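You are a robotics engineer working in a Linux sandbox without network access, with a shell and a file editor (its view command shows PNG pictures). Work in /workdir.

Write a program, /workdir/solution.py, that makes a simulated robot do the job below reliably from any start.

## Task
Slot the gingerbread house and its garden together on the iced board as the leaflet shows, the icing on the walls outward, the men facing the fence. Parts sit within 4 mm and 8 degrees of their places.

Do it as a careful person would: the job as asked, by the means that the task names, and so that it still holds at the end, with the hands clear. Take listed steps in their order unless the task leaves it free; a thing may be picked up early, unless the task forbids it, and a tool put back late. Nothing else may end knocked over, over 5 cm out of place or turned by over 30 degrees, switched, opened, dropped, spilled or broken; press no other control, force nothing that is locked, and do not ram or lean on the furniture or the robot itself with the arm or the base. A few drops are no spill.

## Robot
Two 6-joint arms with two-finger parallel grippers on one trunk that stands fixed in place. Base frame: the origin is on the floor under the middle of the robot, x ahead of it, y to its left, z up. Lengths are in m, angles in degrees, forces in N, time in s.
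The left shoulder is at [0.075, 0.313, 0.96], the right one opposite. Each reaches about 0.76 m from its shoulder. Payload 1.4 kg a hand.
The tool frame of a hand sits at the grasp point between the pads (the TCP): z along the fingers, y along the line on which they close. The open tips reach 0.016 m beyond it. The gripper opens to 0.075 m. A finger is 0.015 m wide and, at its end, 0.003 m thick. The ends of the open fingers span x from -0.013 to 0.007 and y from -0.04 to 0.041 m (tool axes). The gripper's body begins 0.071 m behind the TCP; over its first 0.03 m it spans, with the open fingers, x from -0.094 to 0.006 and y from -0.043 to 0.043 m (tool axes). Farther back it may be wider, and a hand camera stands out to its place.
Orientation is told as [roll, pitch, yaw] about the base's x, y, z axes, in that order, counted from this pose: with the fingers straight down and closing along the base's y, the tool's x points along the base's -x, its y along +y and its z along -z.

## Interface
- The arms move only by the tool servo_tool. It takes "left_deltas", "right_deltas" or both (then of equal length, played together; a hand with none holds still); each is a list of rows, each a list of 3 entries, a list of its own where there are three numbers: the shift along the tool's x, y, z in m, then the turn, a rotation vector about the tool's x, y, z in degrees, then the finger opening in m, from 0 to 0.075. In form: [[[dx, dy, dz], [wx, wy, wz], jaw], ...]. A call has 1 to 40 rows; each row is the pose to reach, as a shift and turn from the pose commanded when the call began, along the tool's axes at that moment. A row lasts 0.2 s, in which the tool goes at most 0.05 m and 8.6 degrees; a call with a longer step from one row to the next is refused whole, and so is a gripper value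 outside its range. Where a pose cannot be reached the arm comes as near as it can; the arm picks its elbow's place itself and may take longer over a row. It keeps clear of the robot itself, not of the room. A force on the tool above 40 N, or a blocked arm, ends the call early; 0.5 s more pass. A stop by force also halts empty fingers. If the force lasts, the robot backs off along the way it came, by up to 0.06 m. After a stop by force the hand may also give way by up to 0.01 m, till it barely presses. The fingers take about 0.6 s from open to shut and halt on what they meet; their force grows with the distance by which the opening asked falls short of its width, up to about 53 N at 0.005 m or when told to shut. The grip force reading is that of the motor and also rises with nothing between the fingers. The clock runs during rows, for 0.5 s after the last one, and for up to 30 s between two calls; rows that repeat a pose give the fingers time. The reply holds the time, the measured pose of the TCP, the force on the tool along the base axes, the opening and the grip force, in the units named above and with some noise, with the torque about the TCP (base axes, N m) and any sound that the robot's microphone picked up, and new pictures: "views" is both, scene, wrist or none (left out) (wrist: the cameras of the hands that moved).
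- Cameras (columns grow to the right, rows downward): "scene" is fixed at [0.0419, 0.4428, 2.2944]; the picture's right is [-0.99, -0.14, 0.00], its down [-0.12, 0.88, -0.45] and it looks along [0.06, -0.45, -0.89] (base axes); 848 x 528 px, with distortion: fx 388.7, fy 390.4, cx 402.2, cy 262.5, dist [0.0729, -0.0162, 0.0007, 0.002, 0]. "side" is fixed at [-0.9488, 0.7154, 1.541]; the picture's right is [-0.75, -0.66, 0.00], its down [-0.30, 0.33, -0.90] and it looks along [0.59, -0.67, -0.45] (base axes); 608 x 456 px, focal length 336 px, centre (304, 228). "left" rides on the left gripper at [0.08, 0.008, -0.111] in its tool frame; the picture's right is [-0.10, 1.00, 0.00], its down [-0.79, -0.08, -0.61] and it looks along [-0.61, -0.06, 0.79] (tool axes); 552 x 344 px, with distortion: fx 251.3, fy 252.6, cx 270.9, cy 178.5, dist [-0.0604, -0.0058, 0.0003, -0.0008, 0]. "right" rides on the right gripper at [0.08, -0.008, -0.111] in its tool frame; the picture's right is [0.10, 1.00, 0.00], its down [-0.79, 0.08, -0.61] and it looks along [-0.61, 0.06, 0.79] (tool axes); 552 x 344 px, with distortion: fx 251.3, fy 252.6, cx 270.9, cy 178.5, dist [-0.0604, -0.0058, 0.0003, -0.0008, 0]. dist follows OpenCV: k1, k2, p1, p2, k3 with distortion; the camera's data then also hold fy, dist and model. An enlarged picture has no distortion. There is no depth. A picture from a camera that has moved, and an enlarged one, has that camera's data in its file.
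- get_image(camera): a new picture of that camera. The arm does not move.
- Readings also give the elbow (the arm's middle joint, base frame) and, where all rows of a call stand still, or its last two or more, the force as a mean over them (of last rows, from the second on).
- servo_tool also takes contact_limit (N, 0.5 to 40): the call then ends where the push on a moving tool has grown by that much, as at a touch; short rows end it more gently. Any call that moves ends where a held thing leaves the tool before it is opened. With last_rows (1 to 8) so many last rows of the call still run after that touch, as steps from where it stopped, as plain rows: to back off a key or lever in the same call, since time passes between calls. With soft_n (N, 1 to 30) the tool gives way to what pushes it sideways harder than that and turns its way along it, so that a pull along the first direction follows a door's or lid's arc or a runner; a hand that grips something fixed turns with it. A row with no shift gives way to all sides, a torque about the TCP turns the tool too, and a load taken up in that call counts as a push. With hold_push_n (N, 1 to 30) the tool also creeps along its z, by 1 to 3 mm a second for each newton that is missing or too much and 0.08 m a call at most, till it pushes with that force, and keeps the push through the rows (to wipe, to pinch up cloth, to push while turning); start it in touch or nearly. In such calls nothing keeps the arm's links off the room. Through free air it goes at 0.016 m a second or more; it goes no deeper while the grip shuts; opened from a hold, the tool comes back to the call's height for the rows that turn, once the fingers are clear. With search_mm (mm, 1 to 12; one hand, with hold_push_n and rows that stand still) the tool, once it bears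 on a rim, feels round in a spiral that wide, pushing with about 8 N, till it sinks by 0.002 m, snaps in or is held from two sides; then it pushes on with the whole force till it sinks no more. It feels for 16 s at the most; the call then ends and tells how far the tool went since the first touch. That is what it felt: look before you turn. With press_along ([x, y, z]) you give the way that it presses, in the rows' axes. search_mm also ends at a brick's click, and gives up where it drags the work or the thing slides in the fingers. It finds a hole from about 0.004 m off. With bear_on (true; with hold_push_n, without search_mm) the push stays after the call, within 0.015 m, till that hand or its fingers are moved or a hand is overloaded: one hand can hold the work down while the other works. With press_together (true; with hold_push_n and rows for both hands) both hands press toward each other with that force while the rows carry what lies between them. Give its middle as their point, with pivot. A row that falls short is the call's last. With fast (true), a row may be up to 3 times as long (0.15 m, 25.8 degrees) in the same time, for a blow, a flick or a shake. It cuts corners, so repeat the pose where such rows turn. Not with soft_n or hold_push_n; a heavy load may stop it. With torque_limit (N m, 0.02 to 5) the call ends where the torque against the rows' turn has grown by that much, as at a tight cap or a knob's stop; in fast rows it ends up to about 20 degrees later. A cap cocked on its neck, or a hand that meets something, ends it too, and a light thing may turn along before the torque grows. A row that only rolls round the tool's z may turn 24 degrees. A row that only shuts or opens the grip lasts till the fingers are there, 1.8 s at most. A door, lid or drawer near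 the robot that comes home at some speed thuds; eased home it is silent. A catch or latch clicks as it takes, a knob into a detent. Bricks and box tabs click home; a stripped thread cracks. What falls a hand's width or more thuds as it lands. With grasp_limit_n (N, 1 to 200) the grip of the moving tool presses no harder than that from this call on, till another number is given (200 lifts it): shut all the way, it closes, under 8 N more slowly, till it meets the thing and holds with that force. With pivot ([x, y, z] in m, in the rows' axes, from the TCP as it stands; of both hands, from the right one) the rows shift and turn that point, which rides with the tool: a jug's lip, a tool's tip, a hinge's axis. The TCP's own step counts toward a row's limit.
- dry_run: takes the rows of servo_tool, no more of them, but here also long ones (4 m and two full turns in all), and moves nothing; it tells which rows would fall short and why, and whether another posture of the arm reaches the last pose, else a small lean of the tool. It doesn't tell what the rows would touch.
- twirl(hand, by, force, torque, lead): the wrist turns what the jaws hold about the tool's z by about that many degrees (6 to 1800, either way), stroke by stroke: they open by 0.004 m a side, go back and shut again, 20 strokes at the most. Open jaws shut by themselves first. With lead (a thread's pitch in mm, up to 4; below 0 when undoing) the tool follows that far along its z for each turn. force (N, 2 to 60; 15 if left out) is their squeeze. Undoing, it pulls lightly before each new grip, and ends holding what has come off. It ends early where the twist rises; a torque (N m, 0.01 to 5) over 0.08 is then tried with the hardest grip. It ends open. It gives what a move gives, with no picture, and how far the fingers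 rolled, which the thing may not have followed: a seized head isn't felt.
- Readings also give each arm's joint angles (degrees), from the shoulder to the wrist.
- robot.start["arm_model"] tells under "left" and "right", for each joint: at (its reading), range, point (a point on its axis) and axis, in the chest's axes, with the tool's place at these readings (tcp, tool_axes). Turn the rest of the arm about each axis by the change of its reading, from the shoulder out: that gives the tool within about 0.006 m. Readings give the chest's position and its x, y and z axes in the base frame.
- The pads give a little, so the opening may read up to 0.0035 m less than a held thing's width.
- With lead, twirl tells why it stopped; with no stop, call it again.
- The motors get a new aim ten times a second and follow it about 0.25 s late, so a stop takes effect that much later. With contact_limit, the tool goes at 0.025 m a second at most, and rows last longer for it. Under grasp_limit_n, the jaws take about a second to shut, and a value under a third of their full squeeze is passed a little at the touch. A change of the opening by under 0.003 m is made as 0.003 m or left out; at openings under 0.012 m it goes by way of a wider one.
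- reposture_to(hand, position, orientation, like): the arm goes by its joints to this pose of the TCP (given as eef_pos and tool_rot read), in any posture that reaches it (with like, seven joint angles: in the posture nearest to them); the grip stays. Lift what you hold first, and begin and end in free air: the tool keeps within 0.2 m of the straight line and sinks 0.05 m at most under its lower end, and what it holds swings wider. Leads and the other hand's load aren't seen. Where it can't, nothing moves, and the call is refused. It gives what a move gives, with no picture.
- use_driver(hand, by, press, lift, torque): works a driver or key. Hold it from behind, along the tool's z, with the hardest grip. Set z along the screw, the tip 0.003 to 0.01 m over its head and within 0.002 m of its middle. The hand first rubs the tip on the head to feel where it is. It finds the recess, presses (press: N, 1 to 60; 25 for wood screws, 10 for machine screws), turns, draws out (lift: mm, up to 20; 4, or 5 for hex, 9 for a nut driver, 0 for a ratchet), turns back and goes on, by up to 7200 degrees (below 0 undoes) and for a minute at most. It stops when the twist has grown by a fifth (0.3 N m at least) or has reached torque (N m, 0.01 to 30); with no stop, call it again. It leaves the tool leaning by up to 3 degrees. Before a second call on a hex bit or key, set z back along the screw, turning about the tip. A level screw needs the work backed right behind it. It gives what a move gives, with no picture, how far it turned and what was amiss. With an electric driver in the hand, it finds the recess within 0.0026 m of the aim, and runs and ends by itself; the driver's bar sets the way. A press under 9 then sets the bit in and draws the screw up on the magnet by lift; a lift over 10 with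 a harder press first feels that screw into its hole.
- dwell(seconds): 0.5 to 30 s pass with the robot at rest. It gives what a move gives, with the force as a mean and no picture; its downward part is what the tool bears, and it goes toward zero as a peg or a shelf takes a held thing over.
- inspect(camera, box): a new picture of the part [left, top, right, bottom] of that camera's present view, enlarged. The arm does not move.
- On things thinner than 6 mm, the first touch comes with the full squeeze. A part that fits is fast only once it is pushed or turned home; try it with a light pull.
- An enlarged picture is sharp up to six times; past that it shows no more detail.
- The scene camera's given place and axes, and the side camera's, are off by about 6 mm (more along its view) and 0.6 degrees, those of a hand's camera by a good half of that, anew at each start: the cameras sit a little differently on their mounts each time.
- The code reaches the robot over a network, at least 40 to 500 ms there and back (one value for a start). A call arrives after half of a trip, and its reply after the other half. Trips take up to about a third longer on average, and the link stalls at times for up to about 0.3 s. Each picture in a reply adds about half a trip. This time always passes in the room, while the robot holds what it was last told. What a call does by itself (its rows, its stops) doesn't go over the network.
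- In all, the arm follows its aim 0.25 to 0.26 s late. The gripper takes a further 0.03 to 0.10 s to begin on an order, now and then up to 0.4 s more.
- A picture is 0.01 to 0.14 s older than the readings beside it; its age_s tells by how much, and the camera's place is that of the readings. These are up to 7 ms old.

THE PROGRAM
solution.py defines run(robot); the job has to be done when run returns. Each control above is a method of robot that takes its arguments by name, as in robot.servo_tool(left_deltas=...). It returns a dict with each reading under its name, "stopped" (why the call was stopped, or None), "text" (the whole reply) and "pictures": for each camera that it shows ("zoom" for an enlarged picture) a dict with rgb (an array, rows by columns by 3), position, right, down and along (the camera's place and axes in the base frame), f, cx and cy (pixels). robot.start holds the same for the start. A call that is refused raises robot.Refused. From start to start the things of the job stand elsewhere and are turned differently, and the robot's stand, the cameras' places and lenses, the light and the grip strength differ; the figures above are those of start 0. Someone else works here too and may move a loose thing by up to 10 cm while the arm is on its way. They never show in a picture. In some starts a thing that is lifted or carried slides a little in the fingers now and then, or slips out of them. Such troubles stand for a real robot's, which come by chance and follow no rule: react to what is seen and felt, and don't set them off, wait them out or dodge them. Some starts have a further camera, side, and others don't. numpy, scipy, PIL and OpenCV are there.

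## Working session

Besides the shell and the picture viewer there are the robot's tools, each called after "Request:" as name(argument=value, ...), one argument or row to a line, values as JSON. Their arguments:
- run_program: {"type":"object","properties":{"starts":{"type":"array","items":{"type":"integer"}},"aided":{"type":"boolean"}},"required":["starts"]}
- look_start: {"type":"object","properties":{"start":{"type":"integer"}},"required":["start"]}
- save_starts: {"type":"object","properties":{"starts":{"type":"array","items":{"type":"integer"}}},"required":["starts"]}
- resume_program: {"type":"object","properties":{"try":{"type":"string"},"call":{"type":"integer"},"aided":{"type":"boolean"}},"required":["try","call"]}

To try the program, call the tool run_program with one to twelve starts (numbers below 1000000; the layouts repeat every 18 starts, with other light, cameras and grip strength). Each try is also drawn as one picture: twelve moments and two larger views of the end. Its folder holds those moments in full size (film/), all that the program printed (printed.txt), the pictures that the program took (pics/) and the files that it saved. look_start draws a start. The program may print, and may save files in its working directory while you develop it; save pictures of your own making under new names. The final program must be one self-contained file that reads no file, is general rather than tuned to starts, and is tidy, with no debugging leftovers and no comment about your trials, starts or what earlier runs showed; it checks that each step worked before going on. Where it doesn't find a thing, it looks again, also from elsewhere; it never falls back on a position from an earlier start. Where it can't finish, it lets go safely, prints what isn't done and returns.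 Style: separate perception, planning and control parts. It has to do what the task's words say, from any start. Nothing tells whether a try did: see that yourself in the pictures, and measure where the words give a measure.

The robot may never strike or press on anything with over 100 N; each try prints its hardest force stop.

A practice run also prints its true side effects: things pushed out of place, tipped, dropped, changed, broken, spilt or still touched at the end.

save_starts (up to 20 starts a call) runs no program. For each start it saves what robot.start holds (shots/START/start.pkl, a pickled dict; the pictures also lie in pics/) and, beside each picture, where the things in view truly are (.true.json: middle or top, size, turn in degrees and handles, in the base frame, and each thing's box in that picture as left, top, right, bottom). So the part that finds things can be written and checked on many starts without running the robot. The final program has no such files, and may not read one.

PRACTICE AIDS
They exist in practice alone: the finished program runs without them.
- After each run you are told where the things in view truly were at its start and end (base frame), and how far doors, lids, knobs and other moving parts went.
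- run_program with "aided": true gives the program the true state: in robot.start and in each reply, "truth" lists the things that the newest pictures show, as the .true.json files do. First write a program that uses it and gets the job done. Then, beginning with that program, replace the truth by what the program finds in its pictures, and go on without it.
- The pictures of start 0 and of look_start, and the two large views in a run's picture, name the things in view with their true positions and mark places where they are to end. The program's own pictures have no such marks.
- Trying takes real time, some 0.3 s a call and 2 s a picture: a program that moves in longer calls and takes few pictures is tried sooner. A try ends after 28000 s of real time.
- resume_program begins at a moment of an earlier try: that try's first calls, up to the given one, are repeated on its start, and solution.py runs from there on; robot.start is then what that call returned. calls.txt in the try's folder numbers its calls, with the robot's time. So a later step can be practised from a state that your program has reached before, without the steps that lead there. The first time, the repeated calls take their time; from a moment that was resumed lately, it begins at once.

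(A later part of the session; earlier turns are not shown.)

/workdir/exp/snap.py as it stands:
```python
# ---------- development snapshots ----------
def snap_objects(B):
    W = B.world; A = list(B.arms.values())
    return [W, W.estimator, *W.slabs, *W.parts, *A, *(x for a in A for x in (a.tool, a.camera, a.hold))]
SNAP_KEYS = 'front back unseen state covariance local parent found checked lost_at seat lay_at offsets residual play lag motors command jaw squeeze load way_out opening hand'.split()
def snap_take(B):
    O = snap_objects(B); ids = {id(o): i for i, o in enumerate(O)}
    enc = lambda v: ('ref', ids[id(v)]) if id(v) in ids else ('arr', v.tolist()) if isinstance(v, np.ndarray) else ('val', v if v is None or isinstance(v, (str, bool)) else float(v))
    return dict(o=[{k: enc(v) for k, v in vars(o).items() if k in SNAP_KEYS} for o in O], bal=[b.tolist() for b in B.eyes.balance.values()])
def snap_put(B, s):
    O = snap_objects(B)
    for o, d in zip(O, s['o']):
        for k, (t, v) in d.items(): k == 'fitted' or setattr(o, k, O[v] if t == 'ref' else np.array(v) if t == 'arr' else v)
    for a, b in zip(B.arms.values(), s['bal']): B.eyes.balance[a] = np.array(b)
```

Request:
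run_program(
  starts=[200,201,202,203,204,205,206,209,211,212,214,215],
)

```text
start 200: the program ran to its end; ended at 1524 s after 885 calls; force stops 0; side effects: none; picture: runs/034_start200/film.png
truly, at the start (base frame, m): iced cake board middle [0.404, 0.038, 0.752], turned -85.0 degrees; door gable middle [0.464, 0.375, 0.807], turned -90.0 degrees; window gable middle [0.444, -0.312, 0.807], turned -80.0 degrees; gingerbread wall middle [0.404, 0.375, 0.781], turned -90.0 degrees; gingerbread wall middle [0.385, -0.323, 0.781], turned -80.0 degrees; gingerbread door middle [0.349, 0.305, 0.774], turned -90.0 degrees; short tree biscuit middle [0.464, 0.26, 0.779], turned -90.0 degrees; tall tree biscuit middle [0.424, -0.199, 0.788], turned -80.0 degrees; gingerbread man middle [0.404, 0.26, 0.784], turned -90.0 degrees; gingerbread man middle [0.365, -0.209, 0.784], turned -80.0 degrees; gingerbread fence middle [0.349, 0.39, 0.768], turned -90.0 degrees; gingerbread fence middle [0.333, -0.347, 0.768], turned -80.0 degrees; short peppermint stick middle [0.349, 0.24, 0.775], turned -90.0 degrees; short peppermint stick middle [0.307, -0.199, 0.775], turned -80.0 degrees; gingerbread roof middle [0.268, 0.428, 0.769], turned 101.0 degrees; gingerbread roof middle [0.222, -0.345, 0.769], turned 11.0 degrees
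truly, at the end (base frame, m): iced cake board middle [0.369, 0.011, 0.752], turned -74.0 degrees; door gable middle [0.374, 0.013, 0.814], turned -74.0 degrees; window gable middle [0.442, 0.032, 0.814], turned 106.0 degrees; gingerbread wall middle [0.397, 0.062, 0.8], turned -164.0 degrees; gingerbread wall middle [0.42, -0.016, 0.8], turned 16.0 degrees; gingerbread door middle [0.358, -0.011, 0.781], turned 16.0 degrees; short tree biscuit middle [0.372, 0.125, 0.786], turned -74.0 degrees; tall tree biscuit middle [0.372, 0.124, 0.807], turned 16.0 degrees; gingerbread man middle [0.307, 0.066, 0.791], turned -74.0 degrees; gingerbread man middle [0.419, -0.087, 0.791], turned -74.0 degrees; gingerbread fence middle [0.258, 0.071, 0.775], turned -73.0 degrees; gingerbread fence middle [0.306, -0.098, 0.775], turned 106.0 degrees; short peppermint stick middle [0.275, 0.013, 0.784], turned -133.0 degrees; short peppermint stick middle [0.29, -0.04, 0.782], turned -44.0 degrees; gingerbread roof middle [0.395, 0.064, 0.857], turned 106.0 degrees; gingerbread roof middle [0.419, -0.019, 0.857], turned -74.0 degrees
ridge stick: it does not go in
ridge stick: it does not go in
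ridge stick: it does not go in
ridge stick: it does not go in
undone []
t 1524 calls 639 real 1978 cpu 183 fitted: 1111111111111111

start 201: the program ran to its end; ended at 1215 s after 725 calls; force stops 0; side effects: none; picture: runs/034_start201/film.png
truly, at the start (base frame, m): iced cake board middle [0.433, -0.01, 0.752], turned -92.0 degrees; door gable middle [0.514, 0.325, 0.807], turned -90.0 degrees; window gable middle [0.51, -0.366, 0.807], turned -88.0 degrees; gingerbread wall middle [0.454, 0.325, 0.781], turned -90.0 degrees; gingerbread wall middle [0.45, -0.368, 0.781], turned -88.0 degrees; gingerbread door middle [0.399, 0.255, 0.774], turned -90.0 degrees; short tree biscuit middle [0.514, 0.21, 0.779], turned -90.0 degrees; tall tree biscuit middle [0.507, -0.251, 0.788], turned -88.0 degrees; gingerbread man middle [0.454, 0.21, 0.784], turned -90.0 degrees; gingerbread man middle [0.447, -0.253, 0.784], turned -88.0 degrees; gingerbread fence middle [0.399, 0.34, 0.768], turned -90.0 degrees; gingerbread fence middle [0.395, -0.384, 0.768], turned -88.0 degrees; short peppermint stick middle [0.399, 0.19, 0.775], turned -90.0 degrees; short peppermint stick middle [0.391, -0.235, 0.775], turned -88.0 degrees; gingerbread roof middle [0.321, 0.281, 0.769], turned -168.0 degrees; gingerbread roof middle [0.32, -0.371, 0.769], turned -88.0 degrees
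truly, at the end (base frame, m): iced cake board middle [0.362, -0.028, 0.752], turned -75.0 degrees; door gable middle [0.366, -0.027, 0.814], turned -75.0 degrees; window gable middle [0.436, -0.008, 0.814], turned 105.0 degrees; gingerbread wall middle [0.39, 0.021, 0.8], turned -165.0 degrees; gingerbread wall middle [0.411, -0.057, 0.8], turned 15.0 degrees; gingerbread door middle [0.351, -0.05, 0.781], turned -165.0 degrees; short tree biscuit middle [0.368, 0.085, 0.786], turned -75.0 degrees; tall tree biscuit middle [0.368, 0.085, 0.807], turned 14.0 degrees; gingerbread man middle [0.301, 0.027, 0.791], turned -74.0 degrees; gingerbread man middle [0.409, -0.127, 0.791], turned -75.0 degrees; gingerbread fence middle [0.253, 0.034, 0.775], turned -75.0 degrees; gingerbread fence middle [0.299, -0.136, 0.775], turned -75.0 degrees; short peppermint stick middle [0.268, -0.025, 0.782], turned -134.0 degrees; short peppermint stick middle [0.283, -0.079, 0.782], turned -60.0 degrees; gingerbread roof middle [0.391, 0.024, 0.857], turned 105.0 degrees; gingerbread roof middle [0.413, -0.059, 0.857], turned -75.0 degrees
undone []
t 1215 calls 544 real 1540 cpu 104 fitted: 1111111111111111

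start 202: the program ran to its end; ended at 1262 s after 757 calls; force stops 0; side effects: none; picture: runs/034_start202/film.png
truly, at the start (base frame, m): iced cake board middle [0.428, 0.06, 0.752], turned 180.0 degrees; door gable middle [0.514, 0.375, 0.807], turned -90.0 degrees; window gable middle [0.474, -0.327, 0.807], turned -92.0 degrees; gingerbread wall middle [0.454, 0.375, 0.781], turned -90.0 degrees; gingerbread wall middle [0.414, -0.324, 0.781], turned -92.0 degrees; gingerbread door middle [0.399, 0.305, 0.774], turned -90.0 degrees; short tree biscuit middle [0.514, 0.26, 0.779], turned -90.0 degrees; tall tree biscuit middle [0.479, -0.212, 0.788], turned -92.0 degrees; gingerbread man middle [0.454, 0.26, 0.784], turned -90.0 degrees; gingerbread man middle [0.42, -0.209, 0.784], turned -92.0 degrees; gingerbread fence middle [0.399, 0.39, 0.768], turned -90.0 degrees; gingerbread fence middle [0.359, -0.337, 0.768], turned -92.0 degrees; short peppermint stick middle [0.399, 0.24, 0.775], turned -90.0 degrees; short peppermint stick middle [0.365, -0.187, 0.775], turned -92.0 degrees; gingerbread roof middle [0.315, 0.446, 0.769], turned 33.0 degrees; gingerbread roof middle [0.27, -0.34, 0.769], turned 34.0 degrees
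truly, at the end (base frame, m): iced cake board middle [0.358, 0.017, 0.752], turned -75.0 degrees; door gable middle [0.362, 0.018, 0.814], turned -75.0 degrees; window gable middle [0.432, 0.037, 0.814], turned 105.0 degrees; gingerbread wall middle [0.387, 0.066, 0.8], turned -165.0 degrees; gingerbread wall middle [0.409, -0.011, 0.8], turned 15.0 degrees; gingerbread door middle [0.347, -0.006, 0.781], turned 15.0 degrees; short tree biscuit middle [0.364, 0.13, 0.786], turned -75.0 degrees; tall tree biscuit middle [0.363, 0.13, 0.807], turned -165.0 degrees; gingerbread man middle [0.297, 0.072, 0.791], turned -75.0 degrees; gingerbread man middle [0.407, -0.083, 0.791], turned -75.0 degrees; gingerbread fence middle [0.248, 0.077, 0.775], turned -75.0 degrees; gingerbread fence middle [0.294, -0.092, 0.775], turned -75.0 degrees; short peppermint stick middle [0.264, 0.02, 0.782], turned -134.0 degrees; short peppermint stick middle [0.279, -0.034, 0.782], turned -60.0 degrees; gingerbread roof middle [0.385, 0.069, 0.857], turned 105.0 degrees; gingerbread roof middle [0.407, -0.014, 0.857], turned -75.0 degrees
undone []
t 1262 calls 570 real 1693 cpu 137 fitted: 1111111111111111

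start 203: the program ran to its end; ended at 1687 s after 873 calls; force stops 0; side effects: none; picture: runs/034_start203/film.png
truly, at the start (base frame, m): iced cake board middle [0.444, -0.012, 0.752], turned -85.0 degrees; door gable middle [0.514, 0.325, 0.807], turned -90.0 degrees; window gable middle [0.514, -0.368, 0.807], turned -91.0 degrees; gingerbread wall middle [0.454, 0.325, 0.781], turned -90.0 degrees; gingerbread wall middle [0.454, -0.367, 0.781], turned -91.0 degrees; gingerbread door middle [0.399, 0.255, 0.774], turned -90.0 degrees; short tree biscuit middle [0.514, 0.21, 0.779], turned -90.0 degrees; tall tree biscuit middle [0.516, -0.253, 0.788], turned -91.0 degrees; gingerbread man middle [0.454, 0.21, 0.784], turned -90.0 degrees; gingerbread man middle [0.456, -0.252, 0.784], turned -91.0 degrees; gingerbread fence middle [0.399, 0.34, 0.768], turned -90.0 degrees; gingerbread fence middle [0.398, -0.381, 0.768], turned -91.0 degrees; short peppermint stick middle [0.399, 0.19, 0.775], turned -90.0 degrees; short peppermint stick middle [0.401, -0.231, 0.775], turned -91.0 degrees; gingerbread roof middle [0.324, 0.325, 0.769], turned -90.0 degrees; gingerbread roof middle [0.277, -0.43, 0.769], turned 150.0 degrees
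truly, at the end (base frame, m): iced cake board middle [0.361, -0.018, 0.752], turned -71.0 degrees; door gable middle [0.365, -0.017, 0.814], turned -71.0 degrees; window gable middle [0.433, 0.006, 0.814], turned 109.0 degrees; gingerbread wall middle [0.386, 0.033, 0.8], turned -161.0 degrees; gingerbread wall middle [0.413, -0.043, 0.8], turned 19.0 degrees; gingerbread door middle [0.351, -0.041, 0.781], turned -161.0 degrees; short tree biscuit middle [0.359, 0.095, 0.786], turned -71.0 degrees; tall tree biscuit middle [0.361, 0.094, 0.807], turned 18.0 degrees; gingerbread man middle [0.296, 0.034, 0.791], turned -71.0 degrees; gingerbread man middle [0.414, -0.115, 0.791], turned -71.0 degrees; gingerbread fence middle [0.247, 0.035, 0.775], turned -71.0 degrees; gingerbread fence middle [0.304, -0.131, 0.775], turned -71.0 degrees; short peppermint stick middle [0.267, -0.021, 0.784], turned -131.0 degrees; short peppermint stick middle [0.284, -0.074, 0.782], turned -56.0 degrees; gingerbread roof middle [0.385, 0.035, 0.857], turned 108.0 degrees; gingerbread roof middle [0.412, -0.046, 0.857], turned -72.0 degrees
left wall: it is not down in its place
left wall: no hand holds it the right way
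undone []
t 1687 calls 658 real 2141 cpu 147 fitted: 1111111111111111

start 204: the program ran to its end; ended at 1588 s after 916 calls; force stops 0; side effects: none; picture: runs/034_start204/film.png
truly, at the start (base frame, m): iced cake board middle [0.484, -0.084, 0.752], turned 12.0 degrees; door gable middle [0.614, 0.275, 0.807], turned -90.0 degrees; window gable middle [0.595, -0.415, 0.807], turned -91.0 degrees; gingerbread wall middle [0.554, 0.275, 0.781], turned -90.0 degrees; gingerbread wall middle [0.535, -0.414, 0.781], turned -91.0 degrees; gingerbread door middle [0.499, 0.205, 0.774], turned -90.0 degrees; short tree biscuit middle [0.614, 0.16, 0.779], turned -90.0 degrees; tall tree biscuit middle [0.597, -0.3, 0.788], turned -91.0 degrees; gingerbread man middle [0.554, 0.16, 0.784], turned -90.0 degrees; gingerbread man middle [0.537, -0.299, 0.784], turned -91.0 degrees; gingerbread fence middle [0.499, 0.29, 0.768], turned -90.0 degrees; gingerbread fence middle [0.48, -0.428, 0.768], turned -91.0 degrees; short peppermint stick middle [0.499, 0.14, 0.775], turned -90.0 degrees; short peppermint stick middle [0.482, -0.278, 0.775], turned -91.0 degrees; gingerbread roof middle [0.416, 0.36, 0.767], turned 5.0 degrees; gingerbread roof middle [0.363, -0.47, 0.769], turned 148.0 degrees
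truly, at the end (base frame, m): iced cake board middle [0.38, -0.048, 0.752], turned -69.0 degrees; door gable middle [0.385, -0.047, 0.814], turned -69.0 degrees; window gable middle [0.451, -0.022, 0.814], turned 111.0 degrees; gingerbread wall middle [0.404, 0.003, 0.8], turned -159.0 degrees; gingerbread wall middle [0.432, -0.072, 0.8], turned 21.0 degrees; gingerbread door middle [0.37, -0.072, 0.781], turned -159.0 degrees; short tree biscuit middle [0.375, 0.065, 0.786], turned -69.0 degrees; tall tree biscuit middle [0.375, 0.064, 0.807], turned 20.0 degrees; gingerbread man middle [0.313, 0.001, 0.791], turned -69.0 degrees; gingerbread man middle [0.436, -0.142, 0.791], turned -69.0 degrees; gingerbread fence middle [0.264, 0.001, 0.775], turned -69.0 degrees; gingerbread fence middle [0.328, -0.162, 0.775], turned -69.0 degrees; short peppermint stick middle [0.286, -0.054, 0.782], turned -129.0 degrees; short peppermint stick middle [0.306, -0.107, 0.782], turned -55.0 degrees; gingerbread roof middle [0.403, 0.006, 0.857], turned 111.0 degrees; gingerbread roof middle [0.433, -0.075, 0.857], turned -69.0 degrees
undone []
t 1588 calls 682 real 2049 cpu 162 fitted: 1111111111111111

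start 205: the program ran to its end; ended at 1423 s after 834 calls; force stops 0; side effects: none; picture: runs/034_start205/film.png
truly, at the start (base frame, m): iced cake board middle [0.456, -0.011, 0.752], turned -89.0 degrees; door gable middle [0.514, 0.325, 0.807], turned -90.0 degrees; window gable middle [0.486, -0.367, 0.807], turned -85.0 degrees; gingerbread wall middle [0.454, 0.325, 0.781], turned -90.0 degrees; gingerbread wall middle [0.427, -0.372, 0.781], turned -85.0 degrees; gingerbread door middle [0.399, 0.255, 0.774], turned -90.0 degrees; short tree biscuit middle [0.514, 0.21, 0.779], turned -90.0 degrees; tall tree biscuit middle [0.477, -0.253, 0.788], turned -85.0 degrees; gingerbread man middle [0.454, 0.21, 0.784], turned -90.0 degrees; gingerbread man middle [0.417, -0.258, 0.784], turned -85.0 degrees; gingerbread fence middle [0.399, 0.34, 0.768], turned -90.0 degrees; gingerbread fence middle [0.373, -0.392, 0.768], turned -85.0 degrees; short peppermint stick middle [0.399, 0.19, 0.775], turned -90.0 degrees; short peppermint stick middle [0.361, -0.242, 0.775], turned -85.0 degrees; gingerbread roof middle [0.324, 0.325, 0.769], turned -90.0 degrees; gingerbread roof middle [0.255, -0.424, 0.769], turned 150.0 degrees
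truly, at the end (base frame, m): iced cake board middle [0.369, -0.03, 0.752], turned -73.0 degrees; door gable middle [0.373, -0.029, 0.814], turned -74.0 degrees; window gable middle [0.442, -0.009, 0.814], turned 107.0 degrees; gingerbread wall middle [0.397, 0.021, 0.8], turned -163.0 degrees; gingerbread wall middle [0.42, -0.056, 0.8], turned 17.0 degrees; gingerbread door middle [0.358, -0.053, 0.781], turned 16.0 degrees; short tree biscuit middle [0.371, 0.083, 0.786], turned -73.0 degrees; tall tree biscuit middle [0.371, 0.083, 0.807], turned 16.0 degrees; gingerbread man middle [0.306, 0.023, 0.791], turned -73.0 degrees; gingerbread man middle [0.418, -0.128, 0.791], turned -73.0 degrees; gingerbread fence middle [0.257, 0.028, 0.775], turned -74.0 degrees; gingerbread fence middle [0.308, -0.14, 0.775], turned -73.0 degrees; short peppermint stick middle [0.274, -0.03, 0.782], turned -132.0 degrees; short peppermint stick middle [0.291, -0.083, 0.782], turned -58.0 degrees; gingerbread roof middle [0.395, 0.022, 0.857], turned 107.0 degrees; gingerbread roof middle [0.419, -0.06, 0.857], turned -73.0 degrees
door gable: it does not go all the way in
undone []
t 1423 calls 618 real 1849 cpu 134 fitted: 1111111111111111

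start 206: the program ran to its end; ended at 1750 s after 1008 calls; force stops 0; side effects: none; picture: runs/034_start206/film.png
truly, at the start (base frame, m): iced cake board middle [0.541, 0.041, 0.752], turned -86.0 degrees; door gable middle [0.614, 0.375, 0.807], turned -90.0 degrees; window gable middle [0.58, -0.326, 0.807], turned -94.0 degrees; gingerbread wall middle [0.554, 0.375, 0.781], turned -90.0 degrees; gingerbread wall middle [0.52, -0.322, 0.781], turned -94.0 degrees; gingerbread door middle [0.499, 0.305, 0.774], turned -90.0 degrees; short tree biscuit middle [0.614, 0.26, 0.779], turned -90.0 degrees; tall tree biscuit middle [0.588, -0.211, 0.788], turned -94.0 degrees; gingerbread man middle [0.554, 0.26, 0.784], turned -90.0 degrees; gingerbread man middle [0.528, -0.208, 0.784], turned -94.0 degrees; gingerbread fence middle [0.499, 0.39, 0.768], turned -90.0 degrees; gingerbread fence middle [0.464, -0.334, 0.768], turned -94.0 degrees; short peppermint stick middle [0.499, 0.24, 0.775], turned -90.0 degrees; short peppermint stick middle [0.474, -0.184, 0.775], turned -94.0 degrees; gingerbread roof middle [0.418, 0.415, 0.769], turned 162.0 degrees; gingerbread roof middle [0.397, -0.304, 0.769], turned 171.0 degrees
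truly, at the end (base frame, m): iced cake board middle [0.361, 0.02, 0.752], turned -74.0 degrees; door gable middle [0.365, 0.021, 0.814], turned -74.0 degrees; window gable middle [0.432, 0.041, 0.815], turned 106.0 degrees; gingerbread wall middle [0.389, 0.069, 0.8], turned -163.0 degrees; gingerbread wall middle [0.411, -0.008, 0.8], turned 16.0 degrees; gingerbread door middle [0.35, -0.003, 0.781], turned -163.0 degrees; short tree biscuit middle [0.363, 0.133, 0.786], turned -74.0 degrees; tall tree biscuit middle [0.364, 0.133, 0.807], turned -165.0 degrees; gingerbread man middle [0.299, 0.075, 0.791], turned -74.0 degrees; gingerbread man middle [0.41, -0.079, 0.791], turned -73.0 degrees; gingerbread fence middle [0.25, 0.079, 0.775], turned -72.0 degrees; gingerbread fence middle [0.298, -0.091, 0.775], turned -74.0 degrees; short peppermint stick middle [0.267, 0.021, 0.782], turned -133.0 degrees; short peppermint stick middle [0.283, -0.033, 0.782], turned -59.0 degrees; gingerbread roof middle [0.385, 0.072, 0.857], turned 107.0 degrees; gingerbread roof middle [0.41, -0.01, 0.857], turned -73.0 degrees
undone []
t 1750 calls 728 real 2234 cpu 212 fitted: 1111111111111111

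start 209: the program ran to its end; ended at 1792 s after 1003 calls; force stops 0; side effects: none; picture: runs/034_start209/film.png
truly, at the start (base frame, m): iced cake board middle [0.463, -0.032, 0.752], turned -179.0 degrees; door gable middle [0.564, 0.325, 0.807], turned -90.0 degrees; window gable middle [0.563, -0.355, 0.807], turned -91.0 degrees; gingerbread wall middle [0.504, 0.325, 0.781], turned -90.0 degrees; gingerbread wall middle [0.503, -0.354, 0.781], turned -91.0 degrees; gingerbread door middle [0.449, 0.255, 0.774], turned -90.0 degrees; short tree biscuit middle [0.564, 0.21, 0.779], turned -90.0 degrees; tall tree biscuit middle [0.564, -0.24, 0.788], turned -91.0 degrees; gingerbread man middle [0.504, 0.21, 0.784], turned -90.0 degrees; gingerbread man middle [0.504, -0.239, 0.784], turned -91.0 degrees; gingerbread fence middle [0.449, 0.34, 0.768], turned -90.0 degrees; gingerbread fence middle [0.448, -0.368, 0.768], turned -91.0 degrees; short peppermint stick middle [0.449, 0.19, 0.775], turned -90.0 degrees; short peppermint stick middle [0.449, -0.218, 0.775], turned -91.0 degrees; gingerbread roof middle [0.374, 0.325, 0.769], turned -90.0 degrees; gingerbread roof middle [0.326, -0.336, 0.769], turned 9.0 degrees
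truly, at the end (base frame, m): iced cake board middle [0.376, -0.021, 0.752], turned -72.0 degrees; door gable middle [0.38, -0.019, 0.815], turned -72.0 degrees; window gable middle [0.448, 0.002, 0.815], turned 108.0 degrees; gingerbread wall middle [0.402, 0.03, 0.8], turned -162.0 degrees; gingerbread wall middle [0.427, -0.047, 0.8], turned 17.0 degrees; gingerbread door middle [0.365, -0.043, 0.781], turned -162.0 degrees; short tree biscuit middle [0.378, 0.093, 0.786], turned -72.0 degrees; tall tree biscuit middle [0.378, 0.092, 0.807], turned 17.0 degrees; gingerbread man middle [0.313, 0.032, 0.791], turned -72.0 degrees; gingerbread man middle [0.427, -0.118, 0.791], turned -72.0 degrees; gingerbread fence middle [0.264, 0.035, 0.775], turned -72.0 degrees; gingerbread fence middle [0.318, -0.132, 0.775], turned -73.0 degrees; short peppermint stick middle [0.282, -0.022, 0.783], turned -132.0 degrees; short peppermint stick middle [0.299, -0.075, 0.782], turned -58.0 degrees; gingerbread roof middle [0.4, 0.032, 0.857], turned 107.0 degrees; gingerbread roof middle [0.427, -0.049, 0.857], turned -73.0 degrees
short tree: it does not go in
door: the fingers have met something
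undone []
t 1792 calls 717 real 2320 cpu 208 fitted: 1111111111111111

start 211: the program ran to its end; ended at 1541 s after 886 calls; force stops 0; side effects: none; picture: runs/034_start211/film.png
truly, at the start (base frame, m): iced cake board middle [0.493, -0.126, 0.752], turned -16.0 degrees; door gable middle [0.614, 0.225, 0.807], turned -90.0 degrees; window gable middle [0.619, -0.468, 0.807], turned -90.0 degrees; gingerbread wall middle [0.554, 0.225, 0.781], turned -90.0 degrees; gingerbread wall middle [0.559, -0.468, 0.781], turned -90.0 degrees; gingerbread door middle [0.499, 0.155, 0.774], turned -90.0 degrees; short tree biscuit middle [0.614, 0.11, 0.779], turned -90.0 degrees; tall tree biscuit middle [0.619, -0.353, 0.788], turned -90.0 degrees; gingerbread man middle [0.554, 0.11, 0.784], turned -90.0 degrees; gingerbread man middle [0.559, -0.353, 0.784], turned -90.0 degrees; gingerbread fence middle [0.499, 0.24, 0.768], turned -90.0 degrees; gingerbread fence middle [0.504, -0.483, 0.768], turned -90.0 degrees; short peppermint stick middle [0.499, 0.09, 0.775], turned -90.0 degrees; short peppermint stick middle [0.504, -0.333, 0.775], turned -90.0 degrees; gingerbread roof middle [0.424, 0.225, 0.769], turned -90.0 degrees; gingerbread roof middle [0.411, -0.519, 0.769], turned 76.0 degrees
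truly, at the end (base frame, m): iced cake board middle [0.357, -0.091, 0.752], turned -69.0 degrees; door gable middle [0.361, -0.09, 0.814], turned -69.0 degrees; window gable middle [0.428, -0.064, 0.814], turned 111.0 degrees; gingerbread wall middle [0.38, -0.038, 0.8], turned -159.0 degrees; gingerbread wall middle [0.409, -0.114, 0.8], turned 21.0 degrees; gingerbread door middle [0.348, -0.114, 0.781], turned -159.0 degrees; short tree biscuit middle [0.35, 0.021, 0.786], turned -68.0 degrees; tall tree biscuit middle [0.352, 0.021, 0.807], turned 21.0 degrees; gingerbread man middle [0.29, -0.042, 0.791], turned -69.0 degrees; gingerbread man middle [0.414, -0.186, 0.791], turned -69.0 degrees; gingerbread fence middle [0.242, -0.042, 0.775], turned -69.0 degrees; gingerbread fence middle [0.305, -0.206, 0.775], turned -69.0 degrees; short peppermint stick middle [0.263, -0.097, 0.782], turned -114.0 degrees; short peppermint stick middle [0.283, -0.15, 0.783], turned -55.0 degrees; gingerbread roof middle [0.38, -0.036, 0.857], turned 111.0 degrees; gingerbread roof middle [0.409, -0.117, 0.857], turned -69.0 degrees
undone []
t 1541 calls 676 real 2018 cpu 150 fitted: 1111111111111111

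start 212: the program ran to its end; ended at 1179 s after 678 calls; force stops 0; side effects: none; picture: runs/034_start212/film.png
truly, at the start (base frame, m): iced cake board middle [0.376, -0.021, 0.752], turned -82.0 degrees; door gable middle [0.464, 0.325, 0.807], turned -90.0 degrees; window gable middle [0.464, -0.365, 0.807], turned -90.0 degrees; gingerbread wall middle [0.404, 0.325, 0.781], turned -90.0 degrees; gingerbread wall middle [0.404, -0.365, 0.781], turned -90.0 degrees; gingerbread door middle [0.349, 0.255, 0.774], turned -90.0 degrees; short tree biscuit middle [0.464, 0.21, 0.779], turned -90.0 degrees; tall tree biscuit middle [0.464, -0.25, 0.788], turned -90.0 degrees; gingerbread man middle [0.404, 0.21, 0.784], turned -90.0 degrees; gingerbread man middle [0.404, -0.25, 0.784], turned -90.0 degrees; gingerbread fence middle [0.349, 0.34, 0.768], turned -90.0 degrees; gingerbread fence middle [0.349, -0.38, 0.768], turned -90.0 degrees; short peppermint stick middle [0.349, 0.19, 0.775], turned -90.0 degrees; short peppermint stick middle [0.349, -0.23, 0.775], turned -90.0 degrees; gingerbread roof middle [0.274, 0.325, 0.769], turned -90.0 degrees; gingerbread roof middle [0.245, -0.411, 0.769], turned 136.0 degrees
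truly, at the end (base frame, m): iced cake board middle [0.369, -0.024, 0.752], turned -75.0 degrees; door gable middle [0.373, -0.023, 0.814], turned -75.0 degrees; window gable middle [0.443, -0.005, 0.814], turned 105.0 degrees; gingerbread wall middle [0.398, 0.025, 0.8], turned -165.0 degrees; gingerbread wall middle [0.418, -0.053, 0.8], turned 15.0 degrees; gingerbread door middle [0.357, -0.047, 0.781], turned -165.0 degrees; short tree biscuit middle [0.374, 0.089, 0.786], turned -75.0 degrees; tall tree biscuit middle [0.375, 0.09, 0.807], turned 14.0 degrees; gingerbread man middle [0.308, 0.032, 0.791], turned -75.0 degrees; gingerbread man middle [0.415, -0.123, 0.791], turned -75.0 degrees; gingerbread fence middle [0.26, 0.037, 0.775], turned -75.0 degrees; gingerbread fence middle [0.305, -0.132, 0.775], turned -75.0 degrees; short peppermint stick middle [0.274, -0.02, 0.782], turned -120.0 degrees; short peppermint stick middle [0.289, -0.074, 0.782], turned -60.0 degrees; gingerbread roof middle [0.398, 0.028, 0.857], turned 105.0 degrees; gingerbread roof middle [0.418, -0.056, 0.857], turned -75.0 degrees
undone []
t 1179 calls 504 real 1572 cpu 111 fitted: 1111111111111111

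start 214: the program ran to its end; ended at 1658 s after 804 calls; force stops 0; side effects: none; picture: runs/034_start214/film.png
truly, at the start (base frame, m): iced cake board middle [0.443, 0.089, 0.752], turned -87.0 degrees; door gable middle [0.514, 0.425, 0.807], turned -90.0 degrees; window gable middle [0.513, -0.262, 0.807], turned -89.0 degrees; gingerbread wall middle [0.454, 0.425, 0.781], turned -90.0 degrees; gingerbread wall middle [0.453, -0.263, 0.781], turned -89.0 degrees; gingerbread door middle [0.399, 0.355, 0.774], turned -90.0 degrees; short tree biscuit middle [0.514, 0.31, 0.779], turned -90.0 degrees; tall tree biscuit middle [0.511, -0.147, 0.788], turned -89.0 degrees; gingerbread man middle [0.454, 0.31, 0.784], turned -90.0 degrees; gingerbread man middle [0.451, -0.148, 0.784], turned -89.0 degrees; gingerbread fence middle [0.399, 0.44, 0.768], turned -90.0 degrees; gingerbread fence middle [0.398, -0.279, 0.768], turned -89.0 degrees; short peppermint stick middle [0.399, 0.29, 0.775], turned -90.0 degrees; short peppermint stick middle [0.396, -0.129, 0.775], turned -89.0 degrees; gingerbread roof middle [0.324, 0.425, 0.769], turned -90.0 degrees; gingerbread roof middle [0.273, -0.244, 0.769], turned 101.0 degrees
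truly, at the end (base frame, m): iced cake board middle [0.369, 0.043, 0.752], turned -73.0 degrees; door gable middle [0.373, 0.043, 0.814], turned -73.0 degrees; window gable middle [0.441, 0.065, 0.814], turned 108.0 degrees; gingerbread wall middle [0.394, 0.092, 0.8], turned -163.0 degrees; gingerbread wall middle [0.419, 0.015, 0.8], turned 17.0 degrees; gingerbread door middle [0.359, 0.021, 0.781], turned -162.0 degrees; short tree biscuit middle [0.371, 0.156, 0.786], turned -73.0 degrees; tall tree biscuit middle [0.37, 0.157, 0.807], turned -163.0 degrees; gingerbread man middle [0.306, 0.096, 0.791], turned -72.0 degrees; gingerbread man middle [0.421, -0.054, 0.791], turned -72.0 degrees; gingerbread fence middle [0.256, 0.099, 0.775], turned 107.0 degrees; gingerbread fence middle [0.31, -0.068, 0.775], turned -72.0 degrees; short peppermint stick middle [0.275, 0.043, 0.782], turned -147.0 degrees; short peppermint stick middle [0.292, -0.011, 0.783], turned -58.0 degrees; gingerbread roof middle [0.395, 0.096, 0.857], turned 107.0 degrees; gingerbread roof middle [0.42, 0.013, 0.857], turned -72.0 degrees
undone []
t 1658 calls 592 real 2028 cpu 139 fitted: 1111111111111111

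start 215: the program ran to its end; ended at 1520 s after 854 calls; force stops 0; side effects: none; picture: runs/034_start215/film.png
truly, at the start (base frame, m): iced cake board middle [0.503, -0.016, 0.752], turned -90.0 degrees; door gable middle [0.564, 0.325, 0.807], turned -90.0 degrees; window gable middle [0.574, -0.35, 0.807], turned -87.0 degrees; gingerbread wall middle [0.504, 0.325, 0.781], turned -90.0 degrees; gingerbread wall middle [0.514, -0.354, 0.781], turned -87.0 degrees; gingerbread door middle [0.449, 0.255, 0.774], turned -90.0 degrees; short tree biscuit middle [0.564, 0.21, 0.779], turned -90.0 degrees; tall tree biscuit middle [0.567, -0.235, 0.788], turned -87.0 degrees; gingerbread man middle [0.504, 0.21, 0.784], turned -90.0 degrees; gingerbread man middle [0.507, -0.239, 0.784], turned -87.0 degrees; gingerbread fence middle [0.449, 0.34, 0.768], turned -90.0 degrees; gingerbread fence middle [0.46, -0.372, 0.768], turned -87.0 degrees; short peppermint stick middle [0.449, 0.19, 0.775], turned -90.0 degrees; short peppermint stick middle [0.451, -0.222, 0.775], turned -87.0 degrees; gingerbread roof middle [0.367, 0.317, 0.769], turned 104.0 degrees; gingerbread roof middle [0.375, -0.393, 0.769], turned 65.0 degrees
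truly, at the end (base frame, m): iced cake board middle [0.357, -0.018, 0.752], turned -73.0 degrees; door gable middle [0.361, -0.016, 0.814], turned -73.0 degrees; window gable middle [0.43, 0.005, 0.814], turned 107.0 degrees; gingerbread wall middle [0.384, 0.034, 0.8], turned -162.0 degrees; gingerbread wall middle [0.408, -0.044, 0.8], turned 17.0 degrees; gingerbread door middle [0.346, -0.04, 0.781], turned -163.0 degrees; short tree biscuit middle [0.36, 0.097, 0.786], turned -73.0 degrees; tall tree biscuit middle [0.36, 0.097, 0.807], turned -163.0 degrees; gingerbread man middle [0.294, 0.036, 0.791], turned -73.0 degrees; gingerbread man middle [0.408, -0.114, 0.791], turned -72.0 degrees; gingerbread fence middle [0.245, 0.039, 0.775], turned -73.0 degrees; gingerbread fence middle [0.297, -0.129, 0.775], turned -73.0 degrees; short peppermint stick middle [0.263, -0.018, 0.782], turned -134.0 degrees; short peppermint stick middle [0.28, -0.071, 0.782], turned -58.0 degrees; gingerbread roof middle [0.383, 0.036, 0.857], turned 107.0 degrees; gingerbread roof middle [0.408, -0.047, 0.857], turned -73.0 degrees
undone []
t 1520 calls 646 real 1928 cpu 149 fitted: 1111111111111111
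```

```bash
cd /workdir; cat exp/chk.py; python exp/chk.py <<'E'
200: 369 11 -74 374 13 442 32 397 62 420 -16 358 -11 372 125 372 124 307 66 419 -87 258 71 306 -98 275 13 290 -40 395 64 419 -19
201: 362 -28 -75 366 -27 436 -8 390 21 411 -57 351 -50 368 85 368 85 301 27 409 -127 253 34 299 -136 268 -25 283 -79 391 24 413 -59
202: 358 17 -75 362 18 432 37 387 66 409 -11 347 -6 364 130 363 130 297 72 407 -83 248 77 294 -92 264 20 279 -34 385 69 407 -14
203: 361 -18 -71 365 -17 433 6 386 33 413 -43 351 -41 359 95 361 94 296 34 414 -115 247 35 304 -131 267 -21 284 -74 385 35 412 -46
204: 380 -48 -69 385 -47 451 -22 404 3 432 -72 370 -72 375 65 375 64 313 1 436 -142 264 1 328 -162 286 -54 306 -107 403 6 433 -75
205: 369 -30 -73 373 -29 442 -9 397 21 420 -56 358 -53 371 83 371 83 306 23 418 -128 257 28 308 -140 274 -30 291 -83 395 22 419 -60
206: 361 20 -74 365 21 432 41 389 69 411 -8 350 -3 363 133 364 133 299 75 410 -79 250 79 298 -91 267 21 283 -33 385 72 410 -10
209: 376 -21 -72 380 -19 448 2 402 30 427 -47 365 -43 378 93 378 92 313 32 427 -118 264 35 318 -132 282 -22 299 -75 400 32 427 -49
211: 357 -91 -69 361 -90 428 -64 380 -38 409 -114 348 -114 350 21 352 21 290 -42 414 -186 242 -42 305 -206 263 -97 283 -150 380 -36 409 -117
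212: 369 -24 -75 373 -23 443 -5 398 25 418 -53 357 -47 374 89 375 90 308 32 415 -123 260 37 305 -132 274 -20 289 -74 398 28 418 -56
214: 369 43 -73 373 43 441 65 394 92 419 15 359 21 371 156 370 157 306 96 421 -54 256 99 310 -68 275 43 292 -11 395 96 420 13
215: 357 -18 -73 361 -16 430 5 384 34 408 -44 346 -40 360 97 360 97 294 36 408 -114 245 39 297 -129 263 -18 280 -71 383 36 408 -47
E
```

```text
"stdin lines: name: bx by yaw | x y pairs (mm) in truth order; prints errors in the board frame after refining the board's pose"
import sys,numpy as np
N='dg wg lw rw door st tt lm rm lf rf lp rp lr rr'.split()
G=np.array([(0,4),(0,76),(-40,40),(40,40),(19,-17),(-108,35),(-108,35),(-70,-45),(108,20),(-88,-90),(88,-90),(-28,-90),(28,-90),(-42.6,40),(42.6,40)],float)
for l in sys.stdin:
    if ':' not in l: continue
    n,v=l.split(':'); v=np.array(v.replace('|',' ').split(),float); b=v[:2]; P=v[3:].reshape(-1,2)
    def err(a): c,s=np.cos(a),np.sin(a); return (P-b)@np.array([[c,-s],[s,c]])-G
    a=min(np.radians(v[2]+np.linspace(-.5,.5,21)),key=lambda a:np.minimum((err(a)**2).sum(1),4).sum()); E=err(a); d=np.hypot(*E.T)
    print(n,'max %.1f'%d.max(),' '.join('%s(%.1f,%.1f)'%(k,*e) for k,e,x in zip(N,E,d) if x>1.9))
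200 max 1.6 
201 max 1.5 
202 max 1.8 
203 max 2.3 tt(2.0,1.2)
204 max 1.6 
205 max 1.7 
206 max 2.4 wg(-0.2,-2.0) lr(-0.6,-2.4)
209 max 1.4 
211 max 1.7 
212 max 1.3 
214 max 1.8 
215 max 2.3 lw(-1.6,1.2) st(-0.9,2.1) tt(-0.9,2.1)
```

View /workdir/runs/034_start200/film.png

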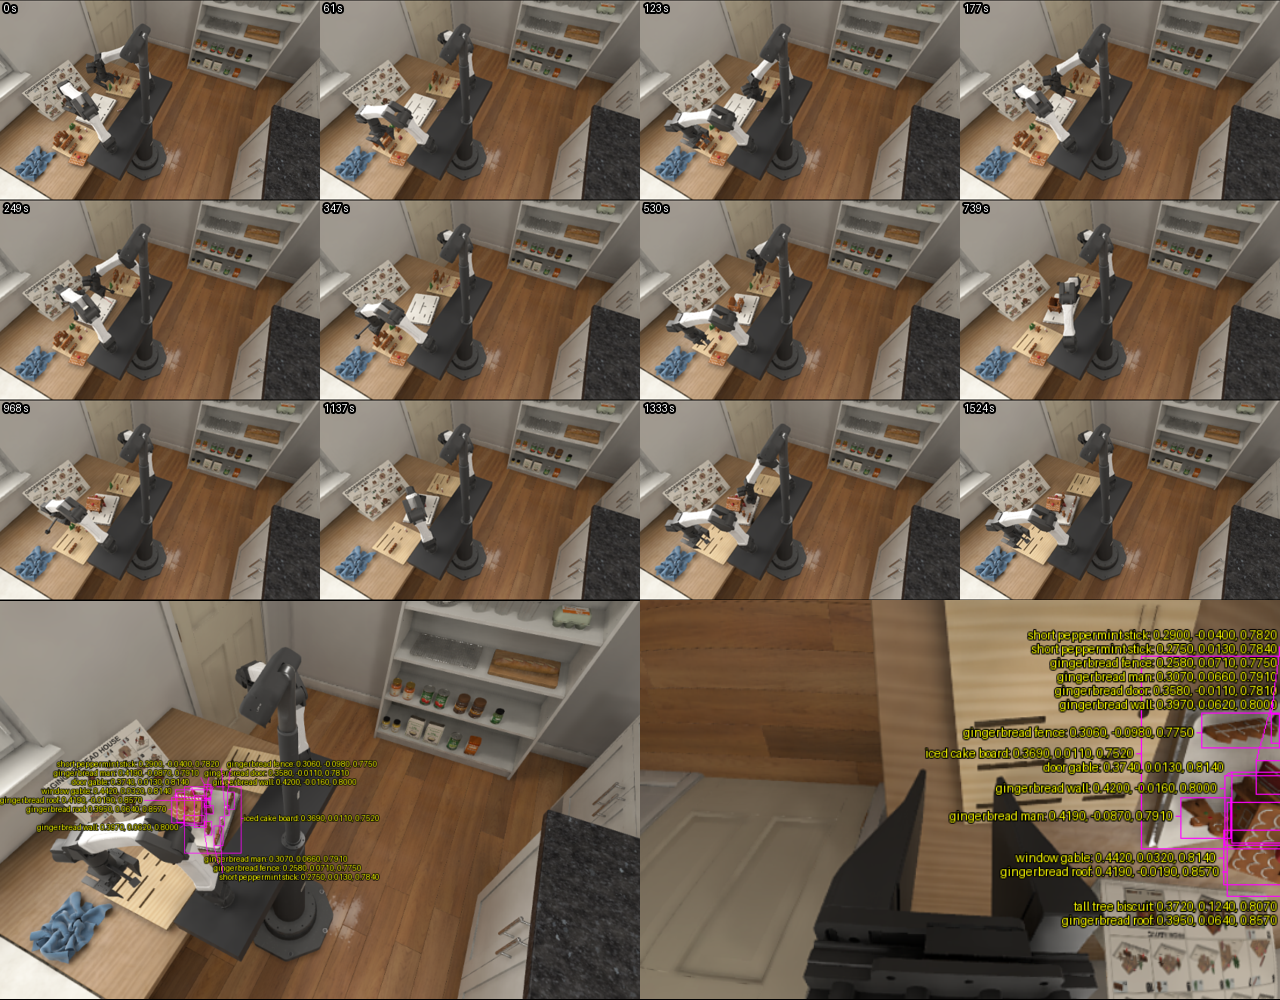

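```bash
cd /workdir && wc -l src/*.py && cat exp.sh && cat sh.py && cat exp/chk.py && diff -rq src src_034; ls runs | tail -14
```

```text
   229 src/a_geometry.py
   324 src/b_kit.py
   144 src/b_robot.py
   372 src/c_perception.py
   421 src/d_world.py
   447 src/e_planning.py
   371 src/f_control.py
   524 src/g_job.py
  2832 total
#!/bin/bash
# usage: exp.sh [file.py]  -> solution.py = src/[a-y] + tracing + file (may redefine main(B))
cat src/[a-y]_*.py exp/snap.py exp/trace.py $1 > solution.py
import sys,glob,cv2,numpy as np
run=sorted(glob.glob('/workdir/runs/%s*'%sys.argv[1].rstrip('/')))[0]; fs=[]
for n in sys.argv[2:]:
    fs+=sorted(glob.glob(run+'/o_%03d_*.jpg'%int(n))) if n.isdigit() else sorted(glob.glob(run+'/'+n))
cols=1 if len(fs)==1 else 2 if len(fs)<=4 else 3; w={1:1104,2:800,3:552}[cols]
ims=[cv2.resize(cv2.imread(f),(w,int(w*.623)),interpolation=cv2.INTER_AREA) for f in fs]
for i,f in zip(ims,fs): cv2.putText(i,f.split('/')[-1][:-4],(4,16),0,.5,(0,255,255),1)
while len(ims)%cols: ims.append(ims[0]*0)
cv2.imwrite('/workdir/v/a.png',np.vstack([np.hstack(ims[r:r+cols]) for r in range(0,len(ims),cols)]))
"stdin lines: name: bx by yaw | x y pairs (mm) in truth order; prints errors in the board frame after refining the board's pose"
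import sys,numpy as np
N='dg wg lw rw door st tt lm rm lf rf lp rp lr rr'.split()
G=np.array([(0,4),(0,76),(-40,40),(40,40),(19,-17),(-108,35),(-108,35),(-70,-45),(108,20),(-88,-90),(88,-90),(-28,-90),(28,-90),(-42.6,40),(42.6,40)],float)
for l in sys.stdin:
    if ':' not in l: continue
    n,v=l.split(':'); v=np.array(v.replace('|',' ').split(),float); b=v[:2]; P=v[3:].reshape(-1,2)
    def err(a): c,s=np.cos(a),np.sin(a); return (P-b)@np.array([[c,-s],[s,c]])-G
    a=min(np.radians(v[2]+np.linspace(-.5,.5,21)),key=lambda a:np.minimum((err(a)**2).sum(1),4).sum()); E=err(a); d=np.hypot(*E.T)
    print(n,'max %.1f'%d.max(),' '.join('%s(%.1f,%.1f)'%(k,*e) for k,e,x in zip(N,E,d) if x>1.9))
033_start2
033_start4
034_start200
034_start201
034_start202
034_start203
034_start204
034_start205
034_start206
034_start209
034_start211
034_start212
034_start214
034_start215
```

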